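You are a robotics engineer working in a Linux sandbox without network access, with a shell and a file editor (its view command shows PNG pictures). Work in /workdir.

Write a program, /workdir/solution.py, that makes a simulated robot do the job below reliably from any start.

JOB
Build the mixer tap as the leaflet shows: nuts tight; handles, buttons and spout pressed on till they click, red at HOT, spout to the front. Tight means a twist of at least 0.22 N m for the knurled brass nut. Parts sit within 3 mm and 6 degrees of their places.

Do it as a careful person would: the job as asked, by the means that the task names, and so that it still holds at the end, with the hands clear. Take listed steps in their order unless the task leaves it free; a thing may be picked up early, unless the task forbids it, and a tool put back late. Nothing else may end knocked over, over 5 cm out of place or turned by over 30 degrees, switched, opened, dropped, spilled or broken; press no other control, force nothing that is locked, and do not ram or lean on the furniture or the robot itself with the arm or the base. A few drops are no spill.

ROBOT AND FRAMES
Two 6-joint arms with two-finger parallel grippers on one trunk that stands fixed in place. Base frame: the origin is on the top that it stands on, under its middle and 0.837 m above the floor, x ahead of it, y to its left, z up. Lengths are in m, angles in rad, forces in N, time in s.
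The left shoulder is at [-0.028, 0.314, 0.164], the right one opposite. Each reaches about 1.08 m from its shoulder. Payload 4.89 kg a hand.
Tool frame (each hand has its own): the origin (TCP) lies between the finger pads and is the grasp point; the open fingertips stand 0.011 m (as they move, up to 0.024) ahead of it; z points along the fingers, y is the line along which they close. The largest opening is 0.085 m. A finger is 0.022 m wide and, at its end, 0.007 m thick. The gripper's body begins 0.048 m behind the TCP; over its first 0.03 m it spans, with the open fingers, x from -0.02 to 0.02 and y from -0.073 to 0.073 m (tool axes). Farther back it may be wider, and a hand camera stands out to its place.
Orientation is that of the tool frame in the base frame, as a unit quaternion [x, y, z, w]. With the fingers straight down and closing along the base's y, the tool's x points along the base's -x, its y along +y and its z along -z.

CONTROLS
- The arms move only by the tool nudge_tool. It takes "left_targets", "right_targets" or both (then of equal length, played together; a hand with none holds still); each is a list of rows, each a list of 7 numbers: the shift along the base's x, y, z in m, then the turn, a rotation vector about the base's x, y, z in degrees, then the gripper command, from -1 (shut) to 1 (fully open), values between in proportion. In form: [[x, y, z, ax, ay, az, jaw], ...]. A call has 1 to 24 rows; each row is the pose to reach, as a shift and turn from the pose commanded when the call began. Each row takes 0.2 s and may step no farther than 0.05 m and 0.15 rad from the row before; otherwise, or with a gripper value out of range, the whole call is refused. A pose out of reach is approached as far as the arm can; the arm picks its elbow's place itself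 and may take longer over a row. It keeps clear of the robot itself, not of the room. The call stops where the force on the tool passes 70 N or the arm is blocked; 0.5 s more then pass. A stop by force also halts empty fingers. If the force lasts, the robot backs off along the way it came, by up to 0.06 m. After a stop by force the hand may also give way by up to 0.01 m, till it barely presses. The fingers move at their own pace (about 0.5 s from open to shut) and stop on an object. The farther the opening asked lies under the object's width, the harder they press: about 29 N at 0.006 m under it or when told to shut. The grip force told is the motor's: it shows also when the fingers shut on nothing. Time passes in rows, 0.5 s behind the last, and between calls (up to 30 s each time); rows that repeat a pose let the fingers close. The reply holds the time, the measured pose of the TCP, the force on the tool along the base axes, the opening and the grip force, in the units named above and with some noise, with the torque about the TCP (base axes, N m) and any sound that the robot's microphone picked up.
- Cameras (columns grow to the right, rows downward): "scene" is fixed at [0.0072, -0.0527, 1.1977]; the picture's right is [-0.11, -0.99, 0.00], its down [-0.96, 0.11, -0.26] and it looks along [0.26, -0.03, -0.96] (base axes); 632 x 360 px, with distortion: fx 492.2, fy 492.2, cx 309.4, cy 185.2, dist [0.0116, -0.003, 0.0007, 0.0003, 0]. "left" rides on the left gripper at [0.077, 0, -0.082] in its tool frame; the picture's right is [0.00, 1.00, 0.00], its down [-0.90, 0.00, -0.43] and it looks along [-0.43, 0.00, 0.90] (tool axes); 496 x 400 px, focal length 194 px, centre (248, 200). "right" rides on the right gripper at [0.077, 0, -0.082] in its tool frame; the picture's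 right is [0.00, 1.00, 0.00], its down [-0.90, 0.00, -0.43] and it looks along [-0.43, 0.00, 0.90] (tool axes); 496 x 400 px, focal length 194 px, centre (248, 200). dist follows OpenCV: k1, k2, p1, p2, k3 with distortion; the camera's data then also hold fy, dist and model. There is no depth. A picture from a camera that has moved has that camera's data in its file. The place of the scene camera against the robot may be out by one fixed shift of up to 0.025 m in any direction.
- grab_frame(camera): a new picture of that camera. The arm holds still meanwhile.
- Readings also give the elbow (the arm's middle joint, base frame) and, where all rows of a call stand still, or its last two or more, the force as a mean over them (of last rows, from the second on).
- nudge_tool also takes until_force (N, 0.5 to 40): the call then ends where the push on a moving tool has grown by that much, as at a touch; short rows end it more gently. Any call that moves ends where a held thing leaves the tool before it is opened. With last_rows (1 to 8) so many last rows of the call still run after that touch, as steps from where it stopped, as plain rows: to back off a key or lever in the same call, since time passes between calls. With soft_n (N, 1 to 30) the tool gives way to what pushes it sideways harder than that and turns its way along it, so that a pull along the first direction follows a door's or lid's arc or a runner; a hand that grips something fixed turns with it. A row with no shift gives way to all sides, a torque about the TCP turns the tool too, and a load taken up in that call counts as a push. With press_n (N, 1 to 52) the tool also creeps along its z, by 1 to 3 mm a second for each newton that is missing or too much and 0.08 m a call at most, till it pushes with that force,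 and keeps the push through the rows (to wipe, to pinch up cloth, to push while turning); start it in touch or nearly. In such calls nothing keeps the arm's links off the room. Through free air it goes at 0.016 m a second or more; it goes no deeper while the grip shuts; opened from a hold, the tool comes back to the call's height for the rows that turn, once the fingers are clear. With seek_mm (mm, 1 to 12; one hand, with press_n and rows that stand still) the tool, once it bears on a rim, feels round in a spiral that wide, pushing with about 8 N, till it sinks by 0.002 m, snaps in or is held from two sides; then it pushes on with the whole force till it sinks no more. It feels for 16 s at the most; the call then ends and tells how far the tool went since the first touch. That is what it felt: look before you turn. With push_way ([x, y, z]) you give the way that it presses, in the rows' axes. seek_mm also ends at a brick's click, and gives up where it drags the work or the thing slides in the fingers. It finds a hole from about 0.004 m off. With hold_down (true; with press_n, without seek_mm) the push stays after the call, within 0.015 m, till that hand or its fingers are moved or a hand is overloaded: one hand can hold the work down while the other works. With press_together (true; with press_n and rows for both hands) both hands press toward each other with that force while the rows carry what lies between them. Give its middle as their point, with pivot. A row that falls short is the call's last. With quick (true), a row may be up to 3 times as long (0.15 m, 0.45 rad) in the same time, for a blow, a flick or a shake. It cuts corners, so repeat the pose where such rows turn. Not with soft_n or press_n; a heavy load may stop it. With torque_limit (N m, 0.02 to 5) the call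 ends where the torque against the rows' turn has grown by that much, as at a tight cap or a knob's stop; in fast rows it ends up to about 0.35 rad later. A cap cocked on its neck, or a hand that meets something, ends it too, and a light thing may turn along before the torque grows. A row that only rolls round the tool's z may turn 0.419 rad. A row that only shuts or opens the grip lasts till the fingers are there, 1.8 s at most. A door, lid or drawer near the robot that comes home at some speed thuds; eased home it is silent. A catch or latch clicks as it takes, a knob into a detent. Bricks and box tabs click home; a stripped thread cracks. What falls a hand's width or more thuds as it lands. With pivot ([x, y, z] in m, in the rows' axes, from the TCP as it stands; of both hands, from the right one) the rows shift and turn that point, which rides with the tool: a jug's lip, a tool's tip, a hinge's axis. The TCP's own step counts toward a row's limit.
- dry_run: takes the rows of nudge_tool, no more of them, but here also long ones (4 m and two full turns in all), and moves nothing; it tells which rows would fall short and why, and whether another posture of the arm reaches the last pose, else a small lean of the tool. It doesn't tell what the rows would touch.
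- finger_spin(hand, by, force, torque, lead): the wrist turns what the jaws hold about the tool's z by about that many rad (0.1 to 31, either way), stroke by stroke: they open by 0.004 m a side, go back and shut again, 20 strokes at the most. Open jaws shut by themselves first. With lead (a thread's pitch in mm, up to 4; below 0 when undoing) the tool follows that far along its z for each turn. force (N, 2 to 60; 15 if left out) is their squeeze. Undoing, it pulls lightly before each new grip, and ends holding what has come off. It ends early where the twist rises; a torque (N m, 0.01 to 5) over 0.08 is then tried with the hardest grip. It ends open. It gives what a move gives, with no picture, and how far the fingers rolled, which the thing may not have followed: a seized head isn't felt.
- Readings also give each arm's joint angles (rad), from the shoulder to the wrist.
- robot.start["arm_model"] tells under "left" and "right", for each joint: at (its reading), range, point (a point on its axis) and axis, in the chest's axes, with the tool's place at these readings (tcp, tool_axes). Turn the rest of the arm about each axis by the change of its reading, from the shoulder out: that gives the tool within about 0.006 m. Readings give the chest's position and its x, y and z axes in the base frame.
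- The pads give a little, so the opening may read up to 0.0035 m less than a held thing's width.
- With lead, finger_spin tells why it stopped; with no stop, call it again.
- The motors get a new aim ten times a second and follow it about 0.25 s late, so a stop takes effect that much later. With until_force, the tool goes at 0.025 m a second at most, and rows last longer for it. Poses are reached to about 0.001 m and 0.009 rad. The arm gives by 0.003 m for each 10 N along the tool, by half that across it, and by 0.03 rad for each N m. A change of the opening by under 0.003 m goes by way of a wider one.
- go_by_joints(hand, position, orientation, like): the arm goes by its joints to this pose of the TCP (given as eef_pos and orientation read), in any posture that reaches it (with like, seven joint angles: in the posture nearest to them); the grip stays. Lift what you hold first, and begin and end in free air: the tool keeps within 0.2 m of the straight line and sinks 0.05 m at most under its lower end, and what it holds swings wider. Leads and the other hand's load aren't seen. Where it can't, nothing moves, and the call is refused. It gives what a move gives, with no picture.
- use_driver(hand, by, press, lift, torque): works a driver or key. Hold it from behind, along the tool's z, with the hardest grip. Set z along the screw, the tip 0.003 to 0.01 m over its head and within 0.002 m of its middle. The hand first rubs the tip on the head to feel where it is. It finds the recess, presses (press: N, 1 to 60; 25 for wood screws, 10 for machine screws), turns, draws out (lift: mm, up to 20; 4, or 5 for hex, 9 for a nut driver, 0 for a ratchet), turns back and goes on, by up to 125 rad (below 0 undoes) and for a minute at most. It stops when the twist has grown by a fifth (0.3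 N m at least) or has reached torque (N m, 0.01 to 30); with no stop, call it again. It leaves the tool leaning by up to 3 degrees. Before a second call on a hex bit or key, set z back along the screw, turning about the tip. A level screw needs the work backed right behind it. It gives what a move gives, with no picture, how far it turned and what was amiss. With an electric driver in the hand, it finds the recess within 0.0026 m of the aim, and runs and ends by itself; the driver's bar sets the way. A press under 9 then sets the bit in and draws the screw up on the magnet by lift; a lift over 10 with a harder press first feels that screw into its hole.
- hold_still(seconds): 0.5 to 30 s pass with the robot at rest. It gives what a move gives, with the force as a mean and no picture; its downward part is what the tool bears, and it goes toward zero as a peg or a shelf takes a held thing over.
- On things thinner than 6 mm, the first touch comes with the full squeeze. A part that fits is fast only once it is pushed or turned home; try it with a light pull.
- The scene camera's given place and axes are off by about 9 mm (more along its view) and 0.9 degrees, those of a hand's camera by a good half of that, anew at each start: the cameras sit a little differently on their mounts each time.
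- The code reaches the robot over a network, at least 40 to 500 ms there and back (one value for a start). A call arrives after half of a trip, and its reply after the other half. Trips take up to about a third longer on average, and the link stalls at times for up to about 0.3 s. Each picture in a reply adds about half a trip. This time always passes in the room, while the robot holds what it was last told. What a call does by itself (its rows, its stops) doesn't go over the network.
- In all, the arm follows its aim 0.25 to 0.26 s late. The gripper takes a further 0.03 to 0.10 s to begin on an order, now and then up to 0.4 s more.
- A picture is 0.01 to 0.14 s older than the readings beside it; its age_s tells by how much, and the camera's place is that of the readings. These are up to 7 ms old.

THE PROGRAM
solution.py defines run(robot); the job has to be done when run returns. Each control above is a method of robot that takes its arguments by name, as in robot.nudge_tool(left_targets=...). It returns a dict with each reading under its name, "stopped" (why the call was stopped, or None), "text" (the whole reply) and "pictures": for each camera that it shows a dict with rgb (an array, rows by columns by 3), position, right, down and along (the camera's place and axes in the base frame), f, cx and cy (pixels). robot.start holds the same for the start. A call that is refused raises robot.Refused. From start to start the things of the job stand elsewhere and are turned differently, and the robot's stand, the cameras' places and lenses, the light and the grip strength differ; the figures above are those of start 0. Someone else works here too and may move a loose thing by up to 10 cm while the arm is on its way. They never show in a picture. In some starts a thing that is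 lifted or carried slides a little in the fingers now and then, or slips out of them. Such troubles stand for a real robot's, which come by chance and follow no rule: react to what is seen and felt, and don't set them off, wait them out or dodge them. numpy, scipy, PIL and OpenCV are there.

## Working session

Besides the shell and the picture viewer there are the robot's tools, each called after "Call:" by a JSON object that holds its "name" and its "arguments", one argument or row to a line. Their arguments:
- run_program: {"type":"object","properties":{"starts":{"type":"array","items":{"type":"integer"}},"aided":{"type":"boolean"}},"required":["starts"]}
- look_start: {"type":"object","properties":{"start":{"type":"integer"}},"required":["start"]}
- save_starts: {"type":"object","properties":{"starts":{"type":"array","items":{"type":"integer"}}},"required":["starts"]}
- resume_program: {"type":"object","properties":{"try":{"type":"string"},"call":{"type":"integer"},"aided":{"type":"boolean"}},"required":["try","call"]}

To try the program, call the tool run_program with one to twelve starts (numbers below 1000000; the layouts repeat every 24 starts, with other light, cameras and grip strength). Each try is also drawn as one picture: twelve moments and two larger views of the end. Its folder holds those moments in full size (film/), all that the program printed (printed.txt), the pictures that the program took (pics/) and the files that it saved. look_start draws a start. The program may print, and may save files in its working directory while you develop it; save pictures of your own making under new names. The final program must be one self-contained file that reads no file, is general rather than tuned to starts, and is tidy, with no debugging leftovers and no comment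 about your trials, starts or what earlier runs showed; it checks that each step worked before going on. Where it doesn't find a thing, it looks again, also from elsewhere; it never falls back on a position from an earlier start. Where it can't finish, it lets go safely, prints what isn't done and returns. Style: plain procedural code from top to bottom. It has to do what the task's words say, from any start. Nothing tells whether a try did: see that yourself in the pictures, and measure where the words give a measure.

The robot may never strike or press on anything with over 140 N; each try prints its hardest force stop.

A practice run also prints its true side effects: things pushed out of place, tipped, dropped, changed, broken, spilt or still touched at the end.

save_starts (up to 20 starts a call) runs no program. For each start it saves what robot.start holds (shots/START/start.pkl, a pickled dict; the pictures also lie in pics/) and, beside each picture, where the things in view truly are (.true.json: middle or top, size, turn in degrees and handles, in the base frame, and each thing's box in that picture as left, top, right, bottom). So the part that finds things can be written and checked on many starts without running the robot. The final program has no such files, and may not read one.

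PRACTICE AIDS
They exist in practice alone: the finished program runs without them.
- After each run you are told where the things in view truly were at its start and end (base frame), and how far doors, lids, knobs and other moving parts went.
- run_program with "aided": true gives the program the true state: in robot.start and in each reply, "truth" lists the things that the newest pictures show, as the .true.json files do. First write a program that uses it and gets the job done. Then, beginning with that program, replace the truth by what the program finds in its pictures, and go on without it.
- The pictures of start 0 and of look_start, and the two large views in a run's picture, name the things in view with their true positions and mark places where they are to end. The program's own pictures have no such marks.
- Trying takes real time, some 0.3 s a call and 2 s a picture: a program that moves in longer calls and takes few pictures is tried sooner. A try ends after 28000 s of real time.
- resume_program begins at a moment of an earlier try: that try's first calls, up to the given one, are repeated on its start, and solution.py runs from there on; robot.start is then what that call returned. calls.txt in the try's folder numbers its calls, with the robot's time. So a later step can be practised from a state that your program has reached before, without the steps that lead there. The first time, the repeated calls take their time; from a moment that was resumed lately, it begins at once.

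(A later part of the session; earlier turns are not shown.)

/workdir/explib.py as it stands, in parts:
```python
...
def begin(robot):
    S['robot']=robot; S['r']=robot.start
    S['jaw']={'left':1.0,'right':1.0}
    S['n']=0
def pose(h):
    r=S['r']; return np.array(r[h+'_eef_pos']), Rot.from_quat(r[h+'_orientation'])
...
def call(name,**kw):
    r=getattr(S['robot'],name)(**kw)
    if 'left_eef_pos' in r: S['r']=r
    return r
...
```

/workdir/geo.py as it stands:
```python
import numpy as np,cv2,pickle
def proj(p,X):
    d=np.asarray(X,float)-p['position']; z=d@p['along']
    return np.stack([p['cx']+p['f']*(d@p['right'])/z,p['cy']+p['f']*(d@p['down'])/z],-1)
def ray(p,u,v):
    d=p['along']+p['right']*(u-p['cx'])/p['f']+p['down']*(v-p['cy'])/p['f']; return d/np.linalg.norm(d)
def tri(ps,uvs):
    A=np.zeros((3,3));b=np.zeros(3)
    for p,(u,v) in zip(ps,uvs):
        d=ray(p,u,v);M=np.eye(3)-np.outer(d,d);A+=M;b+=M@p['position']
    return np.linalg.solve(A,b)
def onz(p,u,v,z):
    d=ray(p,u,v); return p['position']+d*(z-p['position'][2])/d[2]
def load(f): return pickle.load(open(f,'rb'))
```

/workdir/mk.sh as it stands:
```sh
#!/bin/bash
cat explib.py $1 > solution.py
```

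View /workdir/v/a.png

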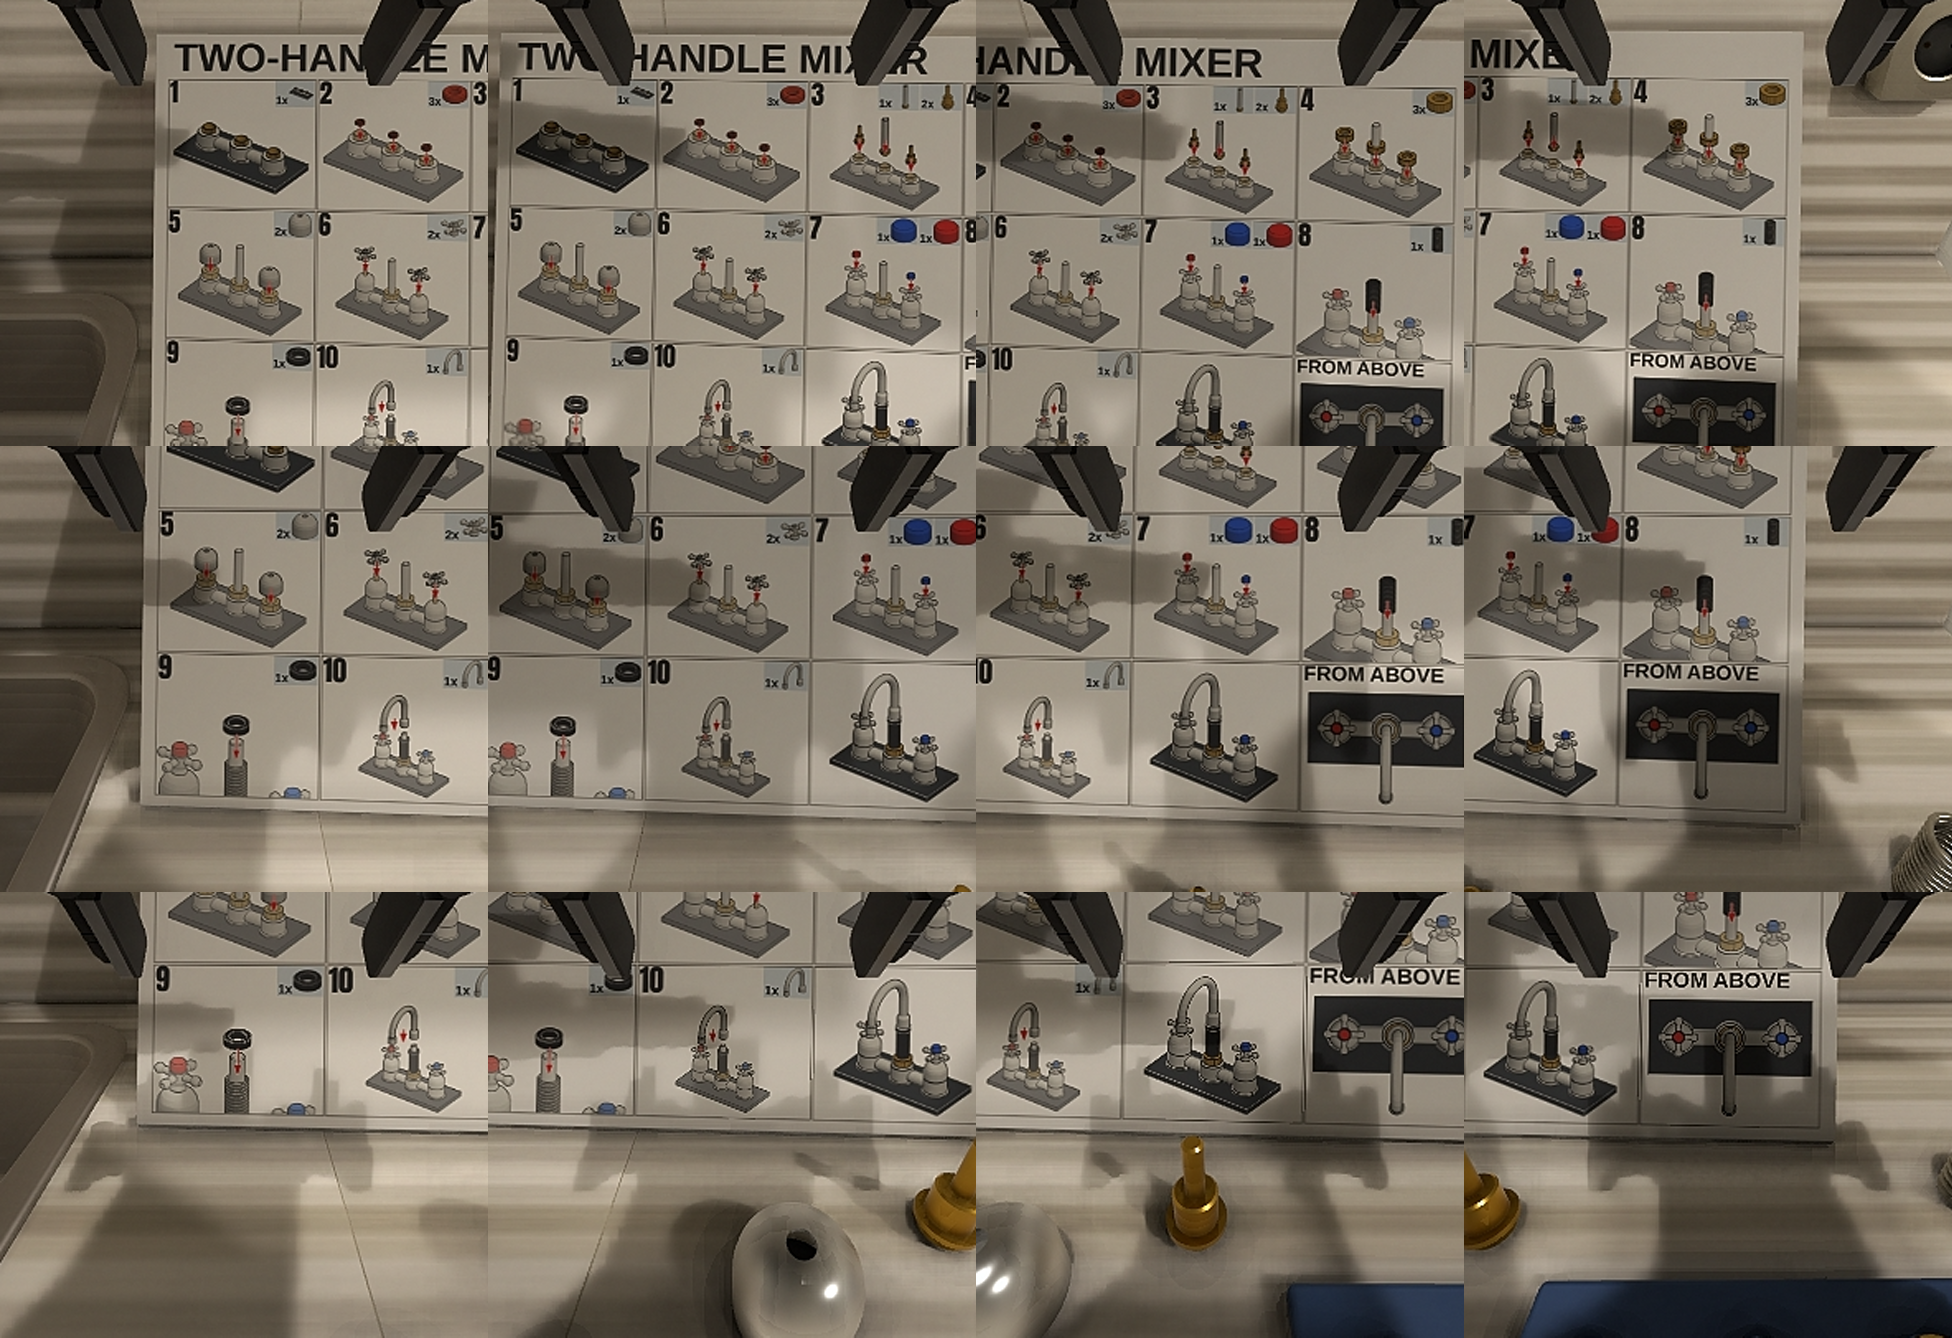

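```bash
cd /workdir; cat > kin.py <<'E'
import numpy as np
from scipy.spatial.transform import Rotation as Rot
UP=np.array([0,0,1.0])
def frames(h,q):
    s=1 if h=='right' else -1
    B=np.array([0.06,-0.42*s,0.164]); phi=s*q[0]
    u=np.array([np.cos(phi),np.sin(phi),0]); n=s*np.array([-np.sin(phi),np.cos(phi),0])
    sh=B+0.138*n; e1=sh+0.425*(np.sin(q[1])*u+np.cos(q[1])*UP); e2=e1-0.131*n
    w1=e2+0.392*(np.sin(q[1]+q[3])*u+np.cos(q[1]+q[3])*UP); w2=w1+0.127*n
    a=q[1]+q[3]-q[4]; e=np.cos(a)*u-np.sin(a)*UP; dn=-np.sin(a)*u-np.cos(a)*UP
    w3=w2+0.1*e
    tz=np.sin(q[5])*dn+np.cos(q[5])*n
    tx=-np.cos(q[6])*e+s*np.sin(q[6])*np.cross(tz,-e)
    R=np.stack([tx,np.cross(tz,tx),tz],1)
    return dict(B=B,sh=sh,e1=e1,e2=e2,w1=w1,w2=w2,w3=w3,tcp=w3+0.242*tz,R=R)
def ik(h,p,R,flip=1):
    s=1 if h=='right' else -1
    B=np.array([0.06,-0.42*s,0.164]); tz=R[:,2]; w3=np.asarray(p)-0.242*tz-B
    r=np.hypot(*w3[:2])
    if r<0.135: return None
    phi=np.arctan2(w3[1],w3[0])-s*np.arcsin(0.134/r)
    u=np.array([np.cos(phi),np.sin(phi),0]); n=s*np.array([-np.sin(phi),np.cos(phi),0])
    dn=tz-(tz@n)*n; dn=flip*dn/np.linalg.norm(dn)
    a=np.arctan2(-dn@u,-dn[2]); e=np.cos(a)*u-np.sin(a)*UP
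    w1=w3-0.1*e; x,z=w1@u,w1[2]
    c=(x*x+z*z-0.425**2-0.392**2)/(2*0.425*0.392)
    if abs(c)>1: return None
    q4=np.arccos(c); q2=np.arctan2(x,z)-np.arctan2(0.392*np.sin(q4),0.425+0.392*c)
    q5=(q2+q4-a+1.3)%(2*np.pi)-1.3
    return np.array([s*((phi+np.pi)%(2*np.pi)-np.pi),q2,0,q4,q5,np.arctan2(tz@dn,tz@n),np.arctan2(s*R[:,0]@np.cross(tz,-e),-R[:,0]@e)])
E
python3 -c "
from kin import *
from geo import *
import glob
def poe(m,q):
    p=np.array(m['tcp']);R=np.array(m['tool_axes'])
    for i in range(6,-1,-1):
        ax=np.array(m['axis'][i]);
        if np.linalg.norm(ax)<.5: continue
        r=Rot.from_rotvec(ax*(q[i]-m['at'][i])).as_matrix(); c=np.array(m['point'][i])
        p=r@(p-c)+c;R=r@R
    return p+[0,0,.164],R
s=load('shots/0/start.pkl')
np.set_printoptions(precision=4,suppress=True)
for h in ['left','right']:
  for k in range(3):
    q=np.array(s[h+'_joint angles'])+np.random.randn(7)*0.4;q[2]=0
    p,R=poe(s['arm_model'][h],q);f=frames(h,q)
    print(p-f['tcp'],np.abs(R-f['R']).max(),ik(h,p,R)-q)
for f in sorted(glob.glob('runs/004_start0/*.pkl'))[:3]:
    r=load(f)['read'];F=frames('left',r['left_joint angles']);print(F['tcp']-r['left_eef_pos'],np.abs(F['R']-Rot.from_quat(r['left_orientation']).as_matrix()).max())
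P=[load(f'shots/{i}/start.pkl')['pictures']['scene'] for i in range(8)]
f=lambda x,y:((x%948)/1.5,(y%540)/1.5)
print('foot',onz(P[0],*f(432,478),0.02),onz(P[3],*f(1100,835),0.02))
print('bracket front',tri([P[0],P[3]],[f(427,425),f(1140,778)]))
print('pole root',tri([P[0],P[3],P[2]],[f(428,475),f(1085,775),f(570,1050)]))
print('pole up',tri([P[2],P[3]],[f(800,930),f(965,545)]))
print('spray top',tri([P[1],P[2]],[f(1665,225),f(762,695)]),tri([P[1],P[5]],[f(1685,203),f(1642,182)]))
print('cabinet knob',onz(P[2],*f(215,763),0.8),'corner',onz(P[2],*f(465,620),0.7))
"
```

```text
[0.     0.     0.0001] 0.0002705701430912866 [-0.0001 -0.0001  0.      0.0002  0.0004 -0.0001  0.    ]
[-0.  0.  0.] 0.00017540617828226343 [ 0.0001 -0.0001  0.      0.      0.0001  0.0002  0.0001]
[0. 0. 0.] 0.00018598545177112014 [ 0.     -0.      0.      0.0001  0.0002  0.0002 -0.    ]
[ 0.0001 -0.     -0.    ] 2.231769769978076e-05 [ 0.0001  0.0001  0.     -0.0001 -0.     -0.      0.0001]
[ 0.0001 -0.0001  0.    ] 2.38165543919866e-05 [ 0.0001  0.0001  0.     -0.0002  0.     -0.      0.0001]
[0.     0.     0.0001] 8.793678958635143e-05 [ 0.0002 -0.0002  0.      0.     -0.0003 -0.0001 -0.    ]
[-0.0002  0.      0.0008] 0.0011577355945608936
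[-0.0001 -0.0002 -0.0006] 0.0011340364658787294
[0.0004 0.0004 0.0012] 0.0017410616694116662
foot [ 0.0158 -0.0039  0.02  ] [-0.0072  0.0187  0.02  ]
bracket front [ 0.0772 -0.006   0.1133]
pole root [-0.0055 -0.011   0.1384]
pole up [-0.1508 -0.2187  0.4885]
spray top [ 0.1862 -1.466  -0.3262] [-0.0833 -0.0717  0.8113]
cabinet knob [0.3449 0.1874 0.8   ] corner [ 0.362  -0.2158  0.7   ]
```

```bash
cd /workdir; cat > e1.py <<'E'
def run(robot):
    begin(robot)
    np.set_printoptions(precision=2,suppress=True,linewidth=200)
    h='left'
    p0,R0=pose(h); cmd=p0.copy()
    def nud(d,n=1,hold=0):
        nonlocal cmd
        d=np.array(d,float)
        rows=[[*map(float,d*k/n),0,0,0,1] for k in range(1,n+1)]; rows+=[rows[-1]]*hold
        r=call('nudge_tool',left_targets=rows); cmd=cmd+d
        p,R=pose(h); print('d',d*1000,n,hold,'err',(p-cmd)*1000,np.degrees((R*R0.inv()).as_rotvec()),r['clock'],r['left_wrist_force'])
    def still(t):
        r=call('hold_still',seconds=t); p,R=pose(h); print('still',t,'err',(p-cmd)*1000,np.degrees((R*R0.inv()).as_rotvec()),r['clock'],r['left_wrist_force'])
    nud([0,0,0]);nud([0,0,0]);still(1)
    nud([-0.1,0,-0.1],4);still(0.5);still(2);nud([0,0,0]);nud([0,0,0],1,3)
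    for k in range(5): nud([0.0005,0,0])
    for k in range(5): nud([-0.0005,0,0])
    for k in range(5): nud([0,0.001,0])
    for k in range(5): nud([0,-0.001,0])
    for k in range(3): nud([0,0,-0.02],2)
    for k in range(3): nud([0,0,0.02],2)
    for k in range(3): nud([0,0.1,0],3,2);nud([0,-0.1,0],3,2)
    for k in range(8):
        p,R=pose(h); nud(p0+[-0.1,0,-0.1]-p); print((pose(h)[0]-(p0+[-0.1,0,-0.1]))*1000)
    r=robot.dry_run(left_targets=[[0,-0.3,0,0,0,0,1],[-0.1,-0.6,0,0,0,0,1]]);print(r)
    r=robot.dry_run(left_targets=[[-0.36,0.09,0,0,0,0,1]]);print(r)
    r=robot.dry_run(left_targets=[[0,0.09,0,0,0,0,1]]);print(r)
E
./mk.sh e1.py
```

```text
(no output)
```

Call:
{"name": "run_program", "arguments": {
  "starts": [0]
}}

```text
start 0: the program ran to its end; ended at 49 s after 51 calls; force stops 0; side effects: none; picture: runs/005_start0/film.png
truly, at the start (base frame, m): mixer body middle [0.263, -0.043, 0.028], turned 22.0 degrees; orange seal middle [0.247, -0.285, 0.022], turned -90.0 degrees; orange seal middle [0.247, -0.345, 0.022], turned -90.0 degrees; orange seal middle [0.247, -0.405, 0.022], turned -90.0 degrees; valve cartridge middle [0.498, -0.222, 0.026], turned -35.0 degrees; bell cover middle [0.216, -0.222, 0.017], turned 90.0 degrees; valve cartridge middle [0.497, -0.554, 0.026], turned -127.0 degrees; bell cover middle [0.474, -0.154, 0.017], turned 55.0 degrees; riser pipe middle [0.442, -0.38, 0.061], turned -90.0 degrees; coil spring middle [0.512, -0.439, 0.03], turned -122.0 degrees; black collar middle [0.188, -0.553, 0.005], turned 112.0 degrees; knurled brass nut middle [0.437, -0.073, 0.007], turned 94.0 degrees; knurled brass nut middle [0.295, -0.439, 0.017], turned 117.0 degrees; knurled brass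 nut middle [0.189, -0.38, 0.007], turned -123.0 degrees; cross handle middle [0.377, -0.441, 0.025], turned -90.0 degrees; cross handle middle [0.371, -0.535, 0.025], turned -73.0 degrees
truly, at the end (base frame, m): mixer body middle [0.263, -0.043, 0.028], turned 22.0 degrees; orange seal middle [0.247, -0.285, 0.022], turned -90.0 degrees; orange seal middle [0.247, -0.345, 0.022], turned -90.0 degrees; orange seal middle [0.247, -0.405, 0.022], turned -90.0 degrees; valve cartridge middle [0.498, -0.222, 0.026], turned -35.0 degrees; bell cover middle [0.216, -0.222, 0.017], turned 90.0 degrees; valve cartridge middle [0.497, -0.554, 0.026], turned -127.0 degrees; bell cover middle [0.474, -0.154, 0.017], turned 55.0 degrees; riser pipe middle [0.442, -0.38, 0.061], turned -90.0 degrees; coil spring middle [0.512, -0.439, 0.03], turned -122.0 degrees; black collar middle [0.188, -0.553, 0.005], turned 112.0 degrees; knurled brass nut middle [0.437, -0.073, 0.007], turned 94.0 degrees; knurled brass nut middle [0.295, -0.439, 0.017], turned 117.0 degrees; knurled brass nut middle [0.189, -0.38, 0.007], turned -123.0 degrees; cross handle middle [0.377, -0.441, 0.025], turned -90.0 degrees; cross handle middle [0.371, -0.535, 0.025], turned -73.0 degrees
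   0. -20.] 2 0 err [ 0.5  0.6 -0.8] [0.   0.11 0.  ] 29.5 [-0.2, -0.7, -0.4]
d [ 0.  0. 20.] 2 0 err [ 0.5  0.2 -0.2] [0. 0. 0.] 30.5 [-0.3, -0.2, -0.3]
d [ 0.  0. 20.] 2 0 err [ 0.2  0.3 -0.2] [0. 0. 0.] 31.5 [-0.2, 0.1, -0.7]
d [ 0.  0. 20.] 2 0 err [ 0.1  0.5 -0.1] [0. 0. 0.] 32.5 [0.1, -0.5, 0.6]
d [  0. 100.   0.] 3 2 err [-0.4  1.5 -2.1] [0. 0. 0.] 34.1 [0.5, 0.9, -1.4]
d [   0. -100.    0.] 3 2 err [ 0.3 -0.9 -1.8] [0. 0. 0.] 35.7 [0.1, -0.1, 0.6]
d [  0. 100.   0.] 3 2 err [0.4 2.2 0.6] [0. 0. 0.] 37.3 [0.8, 0.3, -0.6]
d [   0. -100.    0.] 3 2 err [ 1.2 -0.1  0.8] [0. 0. 0.] 38.9 [0.4, 0.4, 0.0]
d [  0. 100.   0.] 3 2 err [1.3 0.6 1.3] [0. 0. 0.] 40.5 [-0.3, -0.5, -0.6]
d [   0. -100.    0.] 3 2 err [ 1.2  0.1 -0.7] [0. 0. 0.] 42.1 [0.1, -0.8, 0.2]
d [-1.2 -0.1  0.7] 1 0 err [ 1.3  0.6 -0.3] [0. 0. 0.] 42.9 [0.2, 0.4, -0.4]
[0.1 0.5 0.4]
d [-0.1 -0.5 -0.4] 1 0 err [0.3 0.  0. ] [0. 0. 0.] 43.7 [0.4, -0.2, 0.3]
[-1.  -0.6  0.3]
d [ 1.   0.6 -0.3] 1 0 err [ 0.4  0.1 -0.8] [0. 0. 0.] 44.5 [1.4, 0.1, -0.5]
[ 0.1  0.1 -0.8]
d [-0.1 -0.1  0.8] 1 0 err [ 0.5  0.5 -0.6] [0. 0. 0.] 45.3 [0.2, 0.1, -0.1]
[0.1 0.4 0.2]
d [-0.1 -0.4 -0.2] 1 0 err [-0.4 -0.1 -0.4] [0. 0. 0.] 46.1 [-0.4, -0.3, 0.3]
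[-0.9 -0.6  0.2]
d [ 0.9  0.6 -0.2] 1 0 err [-0.4  0.2 -0.3] [0. 0. 0.] 46.9 [-0.8, 0.3, 0.0]
[0.  0.3 0.1]
d [ 0.  -0.3 -0.1] 1 0 err [-0.4  0.5 -0.2] [0. 0. 0.] 47.7 [0.1, 0.0, 0.3]
[0.  0.3 0.1]
d [ 0.  -0.3 -0.1] 1 0 err [ 0.6 -0.2 -0.3] [0. 0. 0.] 48.5 [0.0, 0.3, -0.8]
[ 1.  -0.7 -0.1]
{'stopped': None, 'text': 'left hand would fall short: row 2 (row 2: joint 3 at its end (1 is at the shoulder); short by 0.302 m and 0.0 rad; no clear posture reaches the last pose from here)', 'left hand would fall short': 'row 2 (row 2: joint 3 at its end (1 is at the shoulder); short by 0.302 m and 0.0 rad; no clear posture reaches the last pose from here)', 'pictures': {}}
{'stopped': None, 'text': "left hand would fall short: row 1 (row 1: the arm would meet the robot's body; short by 0.06 m and 0.0 rad; no clear posture reaches the last pose from here; it does with the tool turned by [-0.524, 0.0, 0.0] rad about the base axes)", 'left hand would fall short': "row 1 (row 1: the arm would meet the robot's body; short by 0.06 m and 0.0 rad; no clear posture reaches the last pose from here; it does with the tool turned by [-0.524, 0.0, 0.0] rad about the base axes)", 'pictures': {}}
{'stopped': None, 'text': 'every row is in reach', 'every row is in reach': '', 'pictures': {}}
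```

```bash
cd /workdir; cat $(ls -d runs/* | tail -1)/printed.txt | cut -c1-900
```

```text
d [0. 0. 0.] 1 0 err [0.  0.1 0. ] [0. 0. 0.] 0.8 [0.1, -0.2, -0.4]
d [0. 0. 0.] 1 0 err [0.  0.1 0. ] [0. 0. 0.] 1.6 [-0.2, 0.5, 0.8]
still 1 err [0.  0.1 0. ] [0. 0. 0.] 3.2 [-0.3, 0.1, -0.1]
d [-100.    0. -100.] 4 0 err [ 0.3  1.2 -0.1] [ 0.   -0.11  0.  ] 4.6 [-0.8, -0.6, 0.9]
still 0.5 err [0.3 1.4 0.4] [0. 0. 0.] 5.7 [-0.2, -0.6, -0.4]
still 2 err [0.3 1.4 0.4] [0. 0. 0.] 8.3 [0.0, 0.0, -0.3]
d [0. 0. 0.] 1 0 err [0.3 1.4 0.4] [0. 0. 0.] 9.1 [-0.2, 0.6, 0.0]
d [0. 0. 0.] 1 3 err [0.3 1.4 0.4] [0. 0. 0.] 10.5 [0.3, -0.4, 0.3]
d [0.5 0.  0. ] 1 0 err [-0.2  1.4  0.4] [0. 0. 0.] 11.3 [0.5, 0.3, 0.1]
d [0.5 0.  0. ] 1 0 err [0.7 1.  0.5] [0. 0. 0.] 12.1 [0.0, 0.2, 0.1]
d [0.5 0.  0. ] 1 0 err [0.2 1.  0.5] [0. 0. 0.] 12.9 [-0.3, 0.2, -0.1]
d [0.5 0.  0. ] 1 0 err [0.2 0.6 0.3] [0. 0. 0.] 13.7 [-0.4, -0.5, -0.2]
d [0.5 0.  0. ] 1 0 err [0.8 0.4 0.5] [0. 0. 0.] 14.5 [-0.6, 0.3, 0.6]
d [-0.5  0.   0. ] 1 0 err [0.4 0.1 0.3] [0. 0. 0.] 15.3 [-0.4, 0.5, 0.3]
d [-0.5  0.   0. ] 1 0 err [ 0.2  0.5 -0.4] [0. 0. 0.] 16.1 [1.1, 0.6, 0.7]
d [-0.5  0.   0. ] 1 0 err [-0.3  0.5 -0.4] [0. 0. 0.] 16.9 [0.2, -0.3, 0.9]
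d [-0.5  0.   0. ] 1 0 err [ 0.2  0.5 -0.4] [0. 0. 0.] 17.7 [0.5, 0.7, -1.0]
d [-0.5  0.   0. ] 1 0 err [ 0.7  0.5 -0.4] [0. 0. 0.] 18.5 [-0.1, 0.5, 0.3]
d [0. 1. 0.] 1 0 err [-0.1  0.7 -0.4] [0. 0. 0.] 19.3 [-1.0, 0.3, 0.7]
d [0. 1. 0.] 1 0 err [-0.1  0.5 -0.4] [0. 0. 0.] 20.1 [0.6, -1.0, -0.6]
d [0. 1. 0.] 1 0 err [-0.1  0.7 -0.4] [0. 0. 0.] 20.9 [0.2, 0.2, 0.6]
d [0. 1. 0.] 1 0 err [-0.1 -0.3 -0.4] [0. 0. 0.] 21.7 [-0.7, 0.9, 1.1]
d [0. 1. 0.] 1 0 err [ 0.3 -0.4 -0.5] [0. 0. 0.] 22.5 [0.4, -0.4, 0.2]
d [ 0. -1.  0.] 1 0 err [ 0.3  0.6 -0.5] [0. 0. 0.] 23.3 [1.1, -0.3, 1.0]
d [ 0. -1.  0.] 1 0 err [ 0.  -0.2  0. ] [0. 0. 0.] 24.1 [0.1, -0.3, -0.6]
d [ 0. -1.  0.] 1 0 err [0.1 0.  0. ] [0. 0. 0.] 24.9 [0.5, 1.9, -0.5]
d [ 0. -1.  0.] 1 0 err [0.1 1.  0. ] [0. 0. 0.] 25.7 [-0.2, -0.1, -0.1]
d [ 0. -1.  0.] 1 0 err [-0.1  0.3  0.1] [0. 0. 0.] 26.5 [-0.6, 0.7, -0.3]
d [  0.   0. -20.] 2 0 err [-0.7  0.9 -0.4] [0. 0. 0.] 27.5 [-0.7, 0.0, -0.2]
d [  0.   0. -20.] 2 0 err [ 0.6 -0.1  0. ] [0. 0. 0.] 28.5 [0.2, -1.1, 0.2]
d [  0.   0. -20.] 2 0 err [ 0.5  0.6 -0.8] [0.   0.11 0.  ] 29.5 [-0.2, -0.7, -0.4]
d [ 0.  0. 20.] 2 0 err [ 0.5  0.2 -0.2] [0. 0. 0.] 30.5 [-0.3, -0.2, -0.3]
d [ 0.  0. 20.] 2 0 err [ 0.2  0.3 -0.2] [0. 0. 0.] 31.5 [-0.2, 0.1, -0.7]
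d [ 0.  0. 20.] 2 0 err [ 0.1  0.5 -0.1] [0. 0. 0.] 32.5 [0.1, -0.5, 0.6]
d [  0. 100.   0.] 3 2 err [-0.4  1.5 -2.1] [0. 0. 0.] 34.1 [0.5, 0.9, -1.4]
d [   0. -100.    0.] 3 2 err [ 0.3 -0.9 -1.8] [0. 0. 0.] 35.7 [0.1, -0.1, 0.6]
d [  0. 100.   0.] 3 2 err [0.4 2.2 0.6] [0. 0. 0.] 37.3 [0.8, 0.3, -0.6]
d [   0. -100.    0.] 3 2 err [ 1.2 -0.1  0.8] [0. 0. 0.] 38.9 [0.4, 0.4, 0.0]
d [  0. 100.   0.] 3 2 err [1.3 0.6 1.3] [0. 0. 0.] 40.5 [-0.3, -0.5, -0.6]
d [   0. -100.    0.] 3 2 err [ 1.2  0.1 -0.7] [0. 0. 0.] 42.1 [0.1, -0.8, 0.2]
d [-1.2 -0.1  0.7] 1 0 err [ 1.3  0.6 -0.3] [0. 0. 0.] 42.9 [0.2, 0.4, -0.4]
[0.1 0.5 0.4]
d [-0.1 -0.5 -0.4] 1 0 err [0.3 0.  0. ] [0. 0. 0.] 43.7 [0.4, -0.2, 0.3]
[-1.  -0.6  0.3]
d [ 1.   0.6 -0.3] 1 0 err [ 0.4  0.1 -0.8] [0. 0. 0.] 44.5 [1.4, 0.1, -0.5]
[ 0.1  0.1 -0.8]
d [-0.1 -0.1  0.8] 1 0 err [ 0.5  0.5 -0.6] [0. 0. 0.] 45.3 [0.2, 0.1, -0.1]
[0.1 0.4 0.2]
d [-0.1 -0.4 -0.2] 1 0 err [-0.4 -0.1 -0.4] [0. 0. 0.] 46.1 [-0.4, -0.3, 0.3]
[-0.9 -0.6  0.2]
d [ 0.9  0.6 -0.2] 1 0 err [-0.4  0.2 -0.3] [0. 0. 0.] 46.9 [-0.8, 0.3, 0.0]
[0.  0.3 0.1]
d [ 0.  -0.3 -0.1] 1 0 err [-0.4  0.5 -0.2] [0. 0. 0.] 47.7 [0.1, 0.0, 0.3]
[0.  0.3 0.1]
d [ 0.  -0.3 -0.1] 1 0 err [ 0.6 -0.2 -0.3] [0. 0. 0.] 48.5 [0.0, 0.3, -0.8]
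[ 1.  -0.7 -0.1]
{'stopped': None, 'text': 'left hand would fall short: row 2 (row 2: joint 3 at its end (1 is at the shoulder); short by 0.302 m and 0.0 rad; no clear posture reaches the last pose from here)', 'left hand would fall short': 'row 2 (row 2: joint 3 at its end (1 is at the shoulder); short by 0.302 m and 0.0 rad; no clear posture reaches the last pose from here)', 'pictures': {}}
{'stopped': None, 'text': "left hand would fall short: row 1 (row 1: the arm would meet the robot's body; short by 0.06 m and 0.0 rad; no clear posture reaches the last pose from here; it does with the tool turned by [-0.524, 0.0, 0.0] rad about the base axes)", 'left hand would fall short': "row 1 (row 1: the arm would meet the robot's body; short by 0.06 m and 0.0 rad; no clear posture reaches the last pose from here; it does with the tool turned by [-0.524, 0.0, 0.0] rad about the base axes)", 'pictures': {}}
{'stopped': None, 'text': 'every row is in reach', 'every row is in reach': '', 'pictures': {}}
```

```bash
cd /workdir; cat kin.py > explib.py; cat >> explib.py <<'E'
import pickle, cv2, time
np.set_printoptions(precision=4,suppress=True,linewidth=200)
S = {}
def log(*a):
    with open('log.txt','a') as f: print(*a,file=f)
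def begin(robot):
    S['robot']=robot; S['r']=robot.start
    S['jaw']={h:(1.0 if robot.start[h+'_gripper_force']<5 else -1.0) for h in('left','right')}
    S['n']=0; S['cmd']={h:pose(h) for h in('left','right')}
def pose(h):
    r=S['r']; return np.array(r[h+'_eef_pos']), Rot.from_quat(r[h+'_orientation']).as_matrix()
def joints(h): return np.array(S['r'][h+'_joint angles'])
def down(yaw=0, pitch=0):
    return (Rot.from_euler('z',yaw,degrees=True)*Rot.from_euler('y',-pitch,degrees=True)*Rot.from_quat([0,1,0,0])).as_matrix()
def call(name,**kw):
    r=getattr(S['robot'],name)(**kw)
    if 'left_eef_pos' in r: S['r']=r
    return r
def brief(r,h):
    return ' | '.join(l for l in r['text'].split('\n') if not l.startswith(('chest','right' if h=='left' else 'left',h+'_joint',h+'_elbow',h+' joints')))
def play(h,path,hold=0,**kw):
    path=path+[path[-1]]*hold
    for i in range(0,len(path),24):
        p0,R0=S['cmd'][h]; part=path[i:i+24]
        rows=[[*map(float,p-p0),*map(float,np.degrees(Rot.from_matrix(R@R0.T).as_rotvec())),S['jaw'][h]] for p,R in part]
        r=call('nudge_tool',**{h+'_targets':rows},**kw)
        S['cmd'][h]=part[-1]
        if r['stopped'] or kw or np.linalg.norm(pose(h)[0]-part[-1][0])>0.006:
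            S['cmd'][h]=pose(h)
            if r['stopped']: log('STOP',r['stopped']); return r
    return r
def move(h,p=None,R=None,jaw=None,step=0.04,rstep=0.13,hold=0,**kw):
    if jaw is not None: S['jaw'][h]=jaw
    p0,R0=S['cmd'][h]
    d=np.zeros(3) if p is None else np.array(p)-p0
    w=np.zeros(3) if R is None else Rot.from_matrix(R@R0.T).as_rotvec()
    n=max(1,int(np.ceil(max(np.linalg.norm(d)/step,np.linalg.norm(w)/rstep))))
    return play(h,[(p0+d*k/n,Rot.from_rotvec(w*k/n).as_matrix()@R0) for k in range(1,n+1)],hold,**kw)
def movej(h,q):
    q0=joints(h)
    for n in range(1,200):
        F=[frames(h,q0+(q-q0)*k/n) for k in range(n+1)]
        if all(np.linalg.norm(a['tcp']-b['tcp'])<0.043 and Rot.from_matrix(a['R']@b['R'].T).magnitude()<0.135 for a,b in zip(F,F[1:])): break
    path=[(f['tcp'],f['R']) for f in F[1:]]
    for i in range(0,n,20): r=play(h,path[i:i+20])
    return r
def jawof(w): return float(np.clip(w/0.085*2-1,-1,1))
def snap(c,name=None):
    r=call('grab_frame',camera=c)
    S['n']+=1
    d=dict(r['pictures'][c]); d['truth']=r.get('truth'); d['read']={k:v for k,v in S['r'].items() if k not in('pictures','truth')}
    pickle.dump(d,open(f"s{S['n']:03d}_{name or c}.pkl",'wb'))
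    return r
E
cat > e1.py <<'E'
def run(robot):
    begin(robot)
    move('left',[0.35,0.05,0.28],down(-20,0),hold=1); snap('left')
    p,R=pose('right'); move('right',[p[0],p[1],0.36])
    movej('right',ik('right',[0.40,-0.56,0.3],down(0,0)))
    move('right',[0.44,-0.52,0.18],down(0,0),hold=1); snap('right')
    move('right',[0.50,-0.30,0.18],down(0,0),hold=1); snap('right')
    move('right',[0.38,-0.60,0.20],down(-90,0),hold=1); snap('right')
    move('right',[0.38,-0.62,0.38],down(-60,0))
    q=joints('right'); q[0]=np.radians(-160); q[6]=0
    r=movej('right',q); log(brief(r,'right'))
    for p,y,pt in [([0.30,-0.02,0.18],-20,0),([0.48,-0.08,0.18],-20,0),([0.38,-0.25,0.18],-60,0),([0.24,-0.28,0.2],-80,0),([0.26,-0.50,0.2],-75,20)]:
        r=move('left',p,down(y,pt),hold=1); snap('left'); log(brief(r,'left'))
    snap('scene')
E
./mk.sh e1.py
```

```text
(no output)
```

Call:
{"name": "run_program", "arguments": {
  "starts": [1],
  "aided": true
}}

```text
start 1: the program ran to its end; ended at 36 s after 23 calls; force stops 0; side effects: none; picture: runs/006_start1/film.png
truly, at the start (base frame, m): mixer body middle [0.341, -0.046, 0.029], turned -104.0 degrees; orange seal middle [0.197, -0.285, 0.022], turned -90.0 degrees; orange seal middle [0.197, -0.345, 0.022], turned -90.0 degrees; orange seal middle [0.197, -0.405, 0.022], turned -90.0 degrees; valve cartridge middle [0.329, -0.212, 0.026], turned 27.0 degrees; bell cover middle [0.452, -0.318, 0.017], turned -64.0 degrees; valve cartridge middle [0.203, -0.169, 0.026], turned 86.0 degrees; bell cover middle [0.487, -0.507, 0.017], turned -51.0 degrees; riser pipe middle [0.392, -0.38, 0.061], turned -90.0 degrees; coil spring middle [0.113, -0.303, 0.012], turned 90.0 degrees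; black collar middle [0.14, -0.584, 0.005], turned 176.0 degrees; knurled brass nut middle [0.141, -0.205, 0.007], turned -156.0 degrees; knurled brass nut middle [0.253, -0.313, 0.017], turned 8.0 degrees; knurled brass nut middle [0.457, -0.215, 0.007], turned 18.0 degrees; cross handle middle [0.327, -0.441, 0.025], turned -90.0 degrees; cross handle middle [0.327, -0.52, 0.025], turned -90.0 degrees
truly, at the end (base frame, m): mixer body middle [0.341, -0.046, 0.029], turned -104.0 degrees; orange seal middle [0.197, -0.285, 0.022], turned -90.0 degrees; orange seal middle [0.197, -0.345, 0.022], turned -90.0 degrees; orange seal middle [0.197, -0.405, 0.022], turned -90.0 degrees; valve cartridge middle [0.329, -0.212, 0.026], turned 27.0 degrees; bell cover middle [0.452, -0.318, 0.017], turned -64.0 degrees; valve cartridge middle [0.203, -0.169, 0.026], turned 86.0 degrees; bell cover middle [0.487, -0.507, 0.017], turned -51.0 degrees; riser pipe middle [0.392, -0.38, 0.061], turned -90.0 degrees; coil spring middle [0.113, -0.303, 0.012], turned 90.0 degrees; black collar middle [0.14, -0.584, 0.005], turned 176.0 degrees; knurled brass nut middle [0.141, -0.205, 0.007], turned -156.0 degrees; knurled brass nut middle [0.253, -0.313, 0.017], turned 8.0 degrees; knurled brass nut middle [0.457, -0.215, 0.007], turned 18.0 degrees; cross handle middle [0.327, -0.441, 0.025], turned -90.0 degrees; red button middle [0.197, -0.465, 0.024], turned -90.0 degrees
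```

```bash
cd /workdir; cat > sheet.py <<'E'
import cv2,numpy as np,pickle,glob,sys
d=sorted(glob.glob('runs/*'))[-1] if sys.argv[1]=='last' else glob.glob(f'runs/{sys.argv[1]}*')[0]
sc=float(sys.argv[2]); nc=int(sys.argv[3])
fs=sorted(glob.glob(d+'/s*.pkl'))
if len(sys.argv)>4 and sys.argv[4]!='all': fs=[f for f in fs if int(f.split('/')[-1][1:4]) in eval(sys.argv[4])]
crop=eval(sys.argv[5]) if len(sys.argv)>5 else None
ims=[]
for f in fs:
    im=pickle.load(open(f,'rb'))['rgb'][...,::-1].copy()
    if im.shape[:2]!=(400,496): im=cv2.copyMakeBorder(cv2.resize(im,(496,282),interpolation=cv2.INTER_AREA),0,118,0,0,0)
    if crop: im=im[crop[1]:crop[3],crop[0]:crop[2]]
    im=cv2.resize(im,None,fx=sc,fy=sc,interpolation=cv2.INTER_CUBIC)
    cv2.putText(im,f.split('/')[-1][:-4],(3,14),0,0.5,(0,255,0),1); ims.append(im)
while len(ims)%nc: ims.append(ims[0]*0)
cv2.imwrite('v/a.png',np.vstack([np.hstack(ims[i:i+nc]) for i in range(0,len(ims),nc)]))
E
cat $(ls -d runs/* | tail -1)/log.txt; python3 sheet.py last 1 4
```

```text
clock: 22.1 | right_eef_pos: [-0.2292, -0.6647, 0.3775] | right_orientation: [0.985, 0.174, 0.0, -0.001] | right_wrist_force: [-0.2, -0.6, 0.9] | right_torque: [0.0, 0.0, -0.03] | right_grip_width: 0.0854 | right_gripper_force: 0.1 | head pan, tilt: [-0.654, 0.946]
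clock: 24.0 | left_eef_pos: [0.2985, -0.02, 0.1797] | left_orientation: [0.174, 0.985, 0.001, 0.0] | left_wrist_force: [-0.3, 0.7, -0.8] | left_torque: [0.0, -0.02, -0.01] | left_grip_width: 0.0851 | left_gripper_force: 0.1 | head pan, tilt: [-0.654, 0.946]
clock: 26.5 | left_eef_pos: [0.4806, -0.0789, 0.1787] | left_orientation: [0.174, 0.985, 0.0, -0.001] | left_wrist_force: [-0.3, 0.5, 0.2] | left_torque: [0.01, 0.01, 0.0] | left_grip_width: 0.0851 | left_gripper_force: 0.1 | head pan, tilt: [-0.654, 0.946]
clock: 29.3 | left_eef_pos: [0.3805, -0.2499, 0.1804] | left_orientation: [0.501, 0.866, 0.002, -0.001] | left_wrist_force: [-0.2, -0.8, -0.2] | left_torque: [0.02, 0.0, 0.0] | left_grip_width: 0.0851 | left_gripper_force: 0.0 | head pan, tilt: [-0.654, 0.946]
clock: 31.6 | left_eef_pos: [0.2397, -0.2794, 0.1984] | left_orientation: [0.644, 0.765, 0.0, 0.0] | left_wrist_force: [0.8, -0.1, -0.1] | left_torque: [0.01, 0.01, -0.01] | left_grip_width: 0.0851 | left_gripper_force: 0.1 | head pan, tilt: [-0.654, 0.946]
clock: 34.4 | left_eef_pos: [0.257, -0.477, 0.1988] | left_orientation: [0.606, 0.78, -0.096, 0.124] | left_wrist_force: [0.4, 0.1, -0.1] | left_torque: [-0.02, -0.01, 0.01] | left_grip_width: 0.0851 | left_gripper_force: 0.0 | left hand out of reach, approached as far as the arm can: row 6 (row 6: the arm would meet the other arm; short by 0.021 m and 0.035 rad) | head pan, tilt: [-0.654, 0.946]
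```

View /workdir/v/a.png

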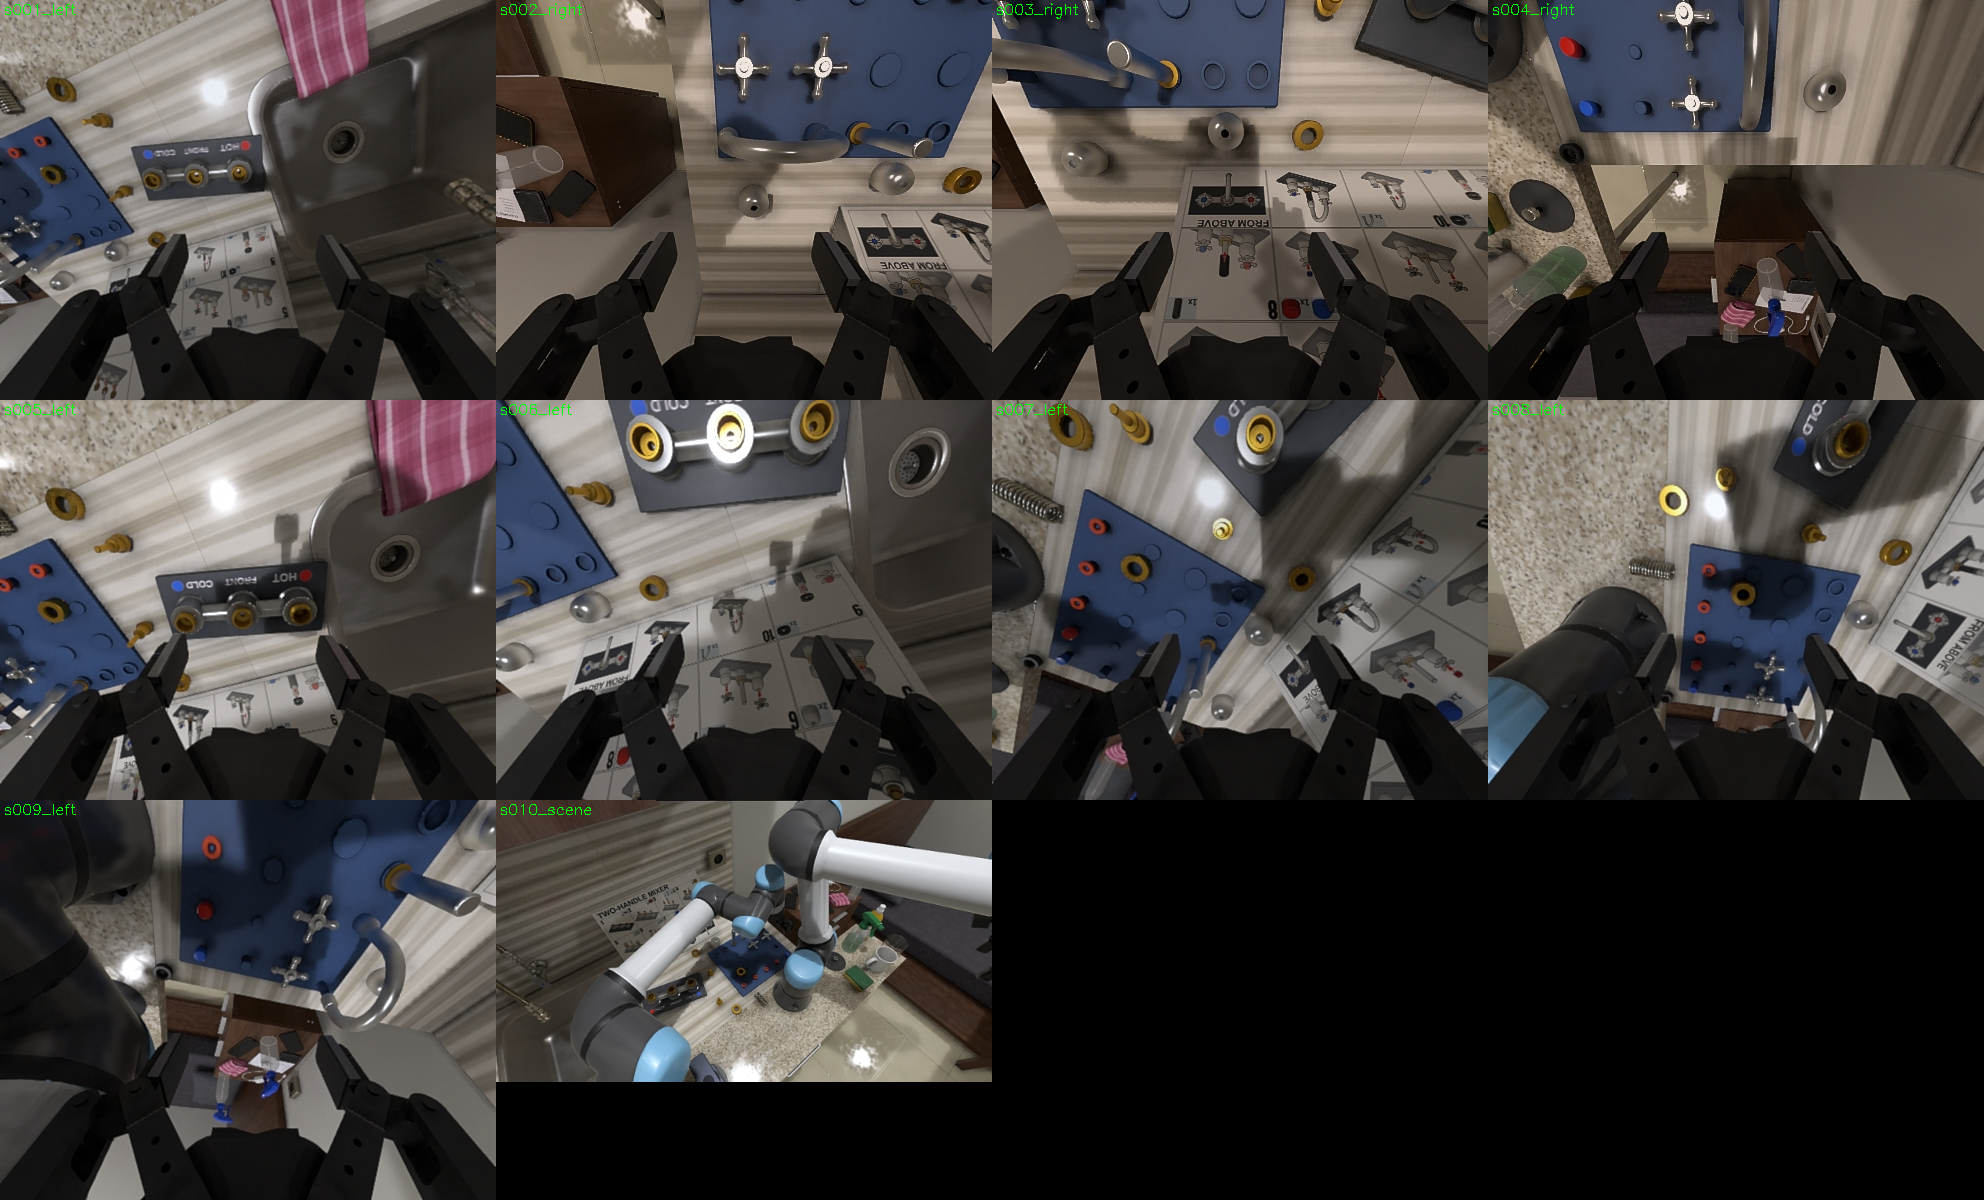

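```bash
cd /workdir; cat > e1.py <<'E'
def run(robot):
    begin(robot)
    move('left',[0.35,0.08,0.28],down(-20,0),hold=1); snap('left')
    p,R=pose('right'); move('right',[p[0],p[1],0.36])
    movej('right',ik('right',[0.40,-0.56,0.3],down(0,0)))
    move('right',[0.42,-0.55,0.22],down(0,0),hold=1); snap('right')
    move('right',[0.43,-0.28,0.22],down(0,0),hold=1); snap('right')
    move('right',[0.34,-0.62,0.24],down(-90,0),hold=1); snap('right')
    move('right',[0.38,-0.62,0.38],down(-60,0))
    q=joints('right'); q[0]=np.radians(-165); q[6]=0
    r=movej('right',q)
    for p,y,pt in [([0.28,0.0,0.22],-20,0),([0.42,-0.02,0.22],-20,0),([0.36,-0.25,0.22],-60,0),([0.24,-0.25,0.22],-80,0),([0.30,-0.42,0.22],-90,0)]:
        r=move('left',p,down(y,pt),hold=1); snap('left'); log(brief(r,'left'))
    snap('scene')
E
./mk.sh e1.py
```

```text
(no output)
```

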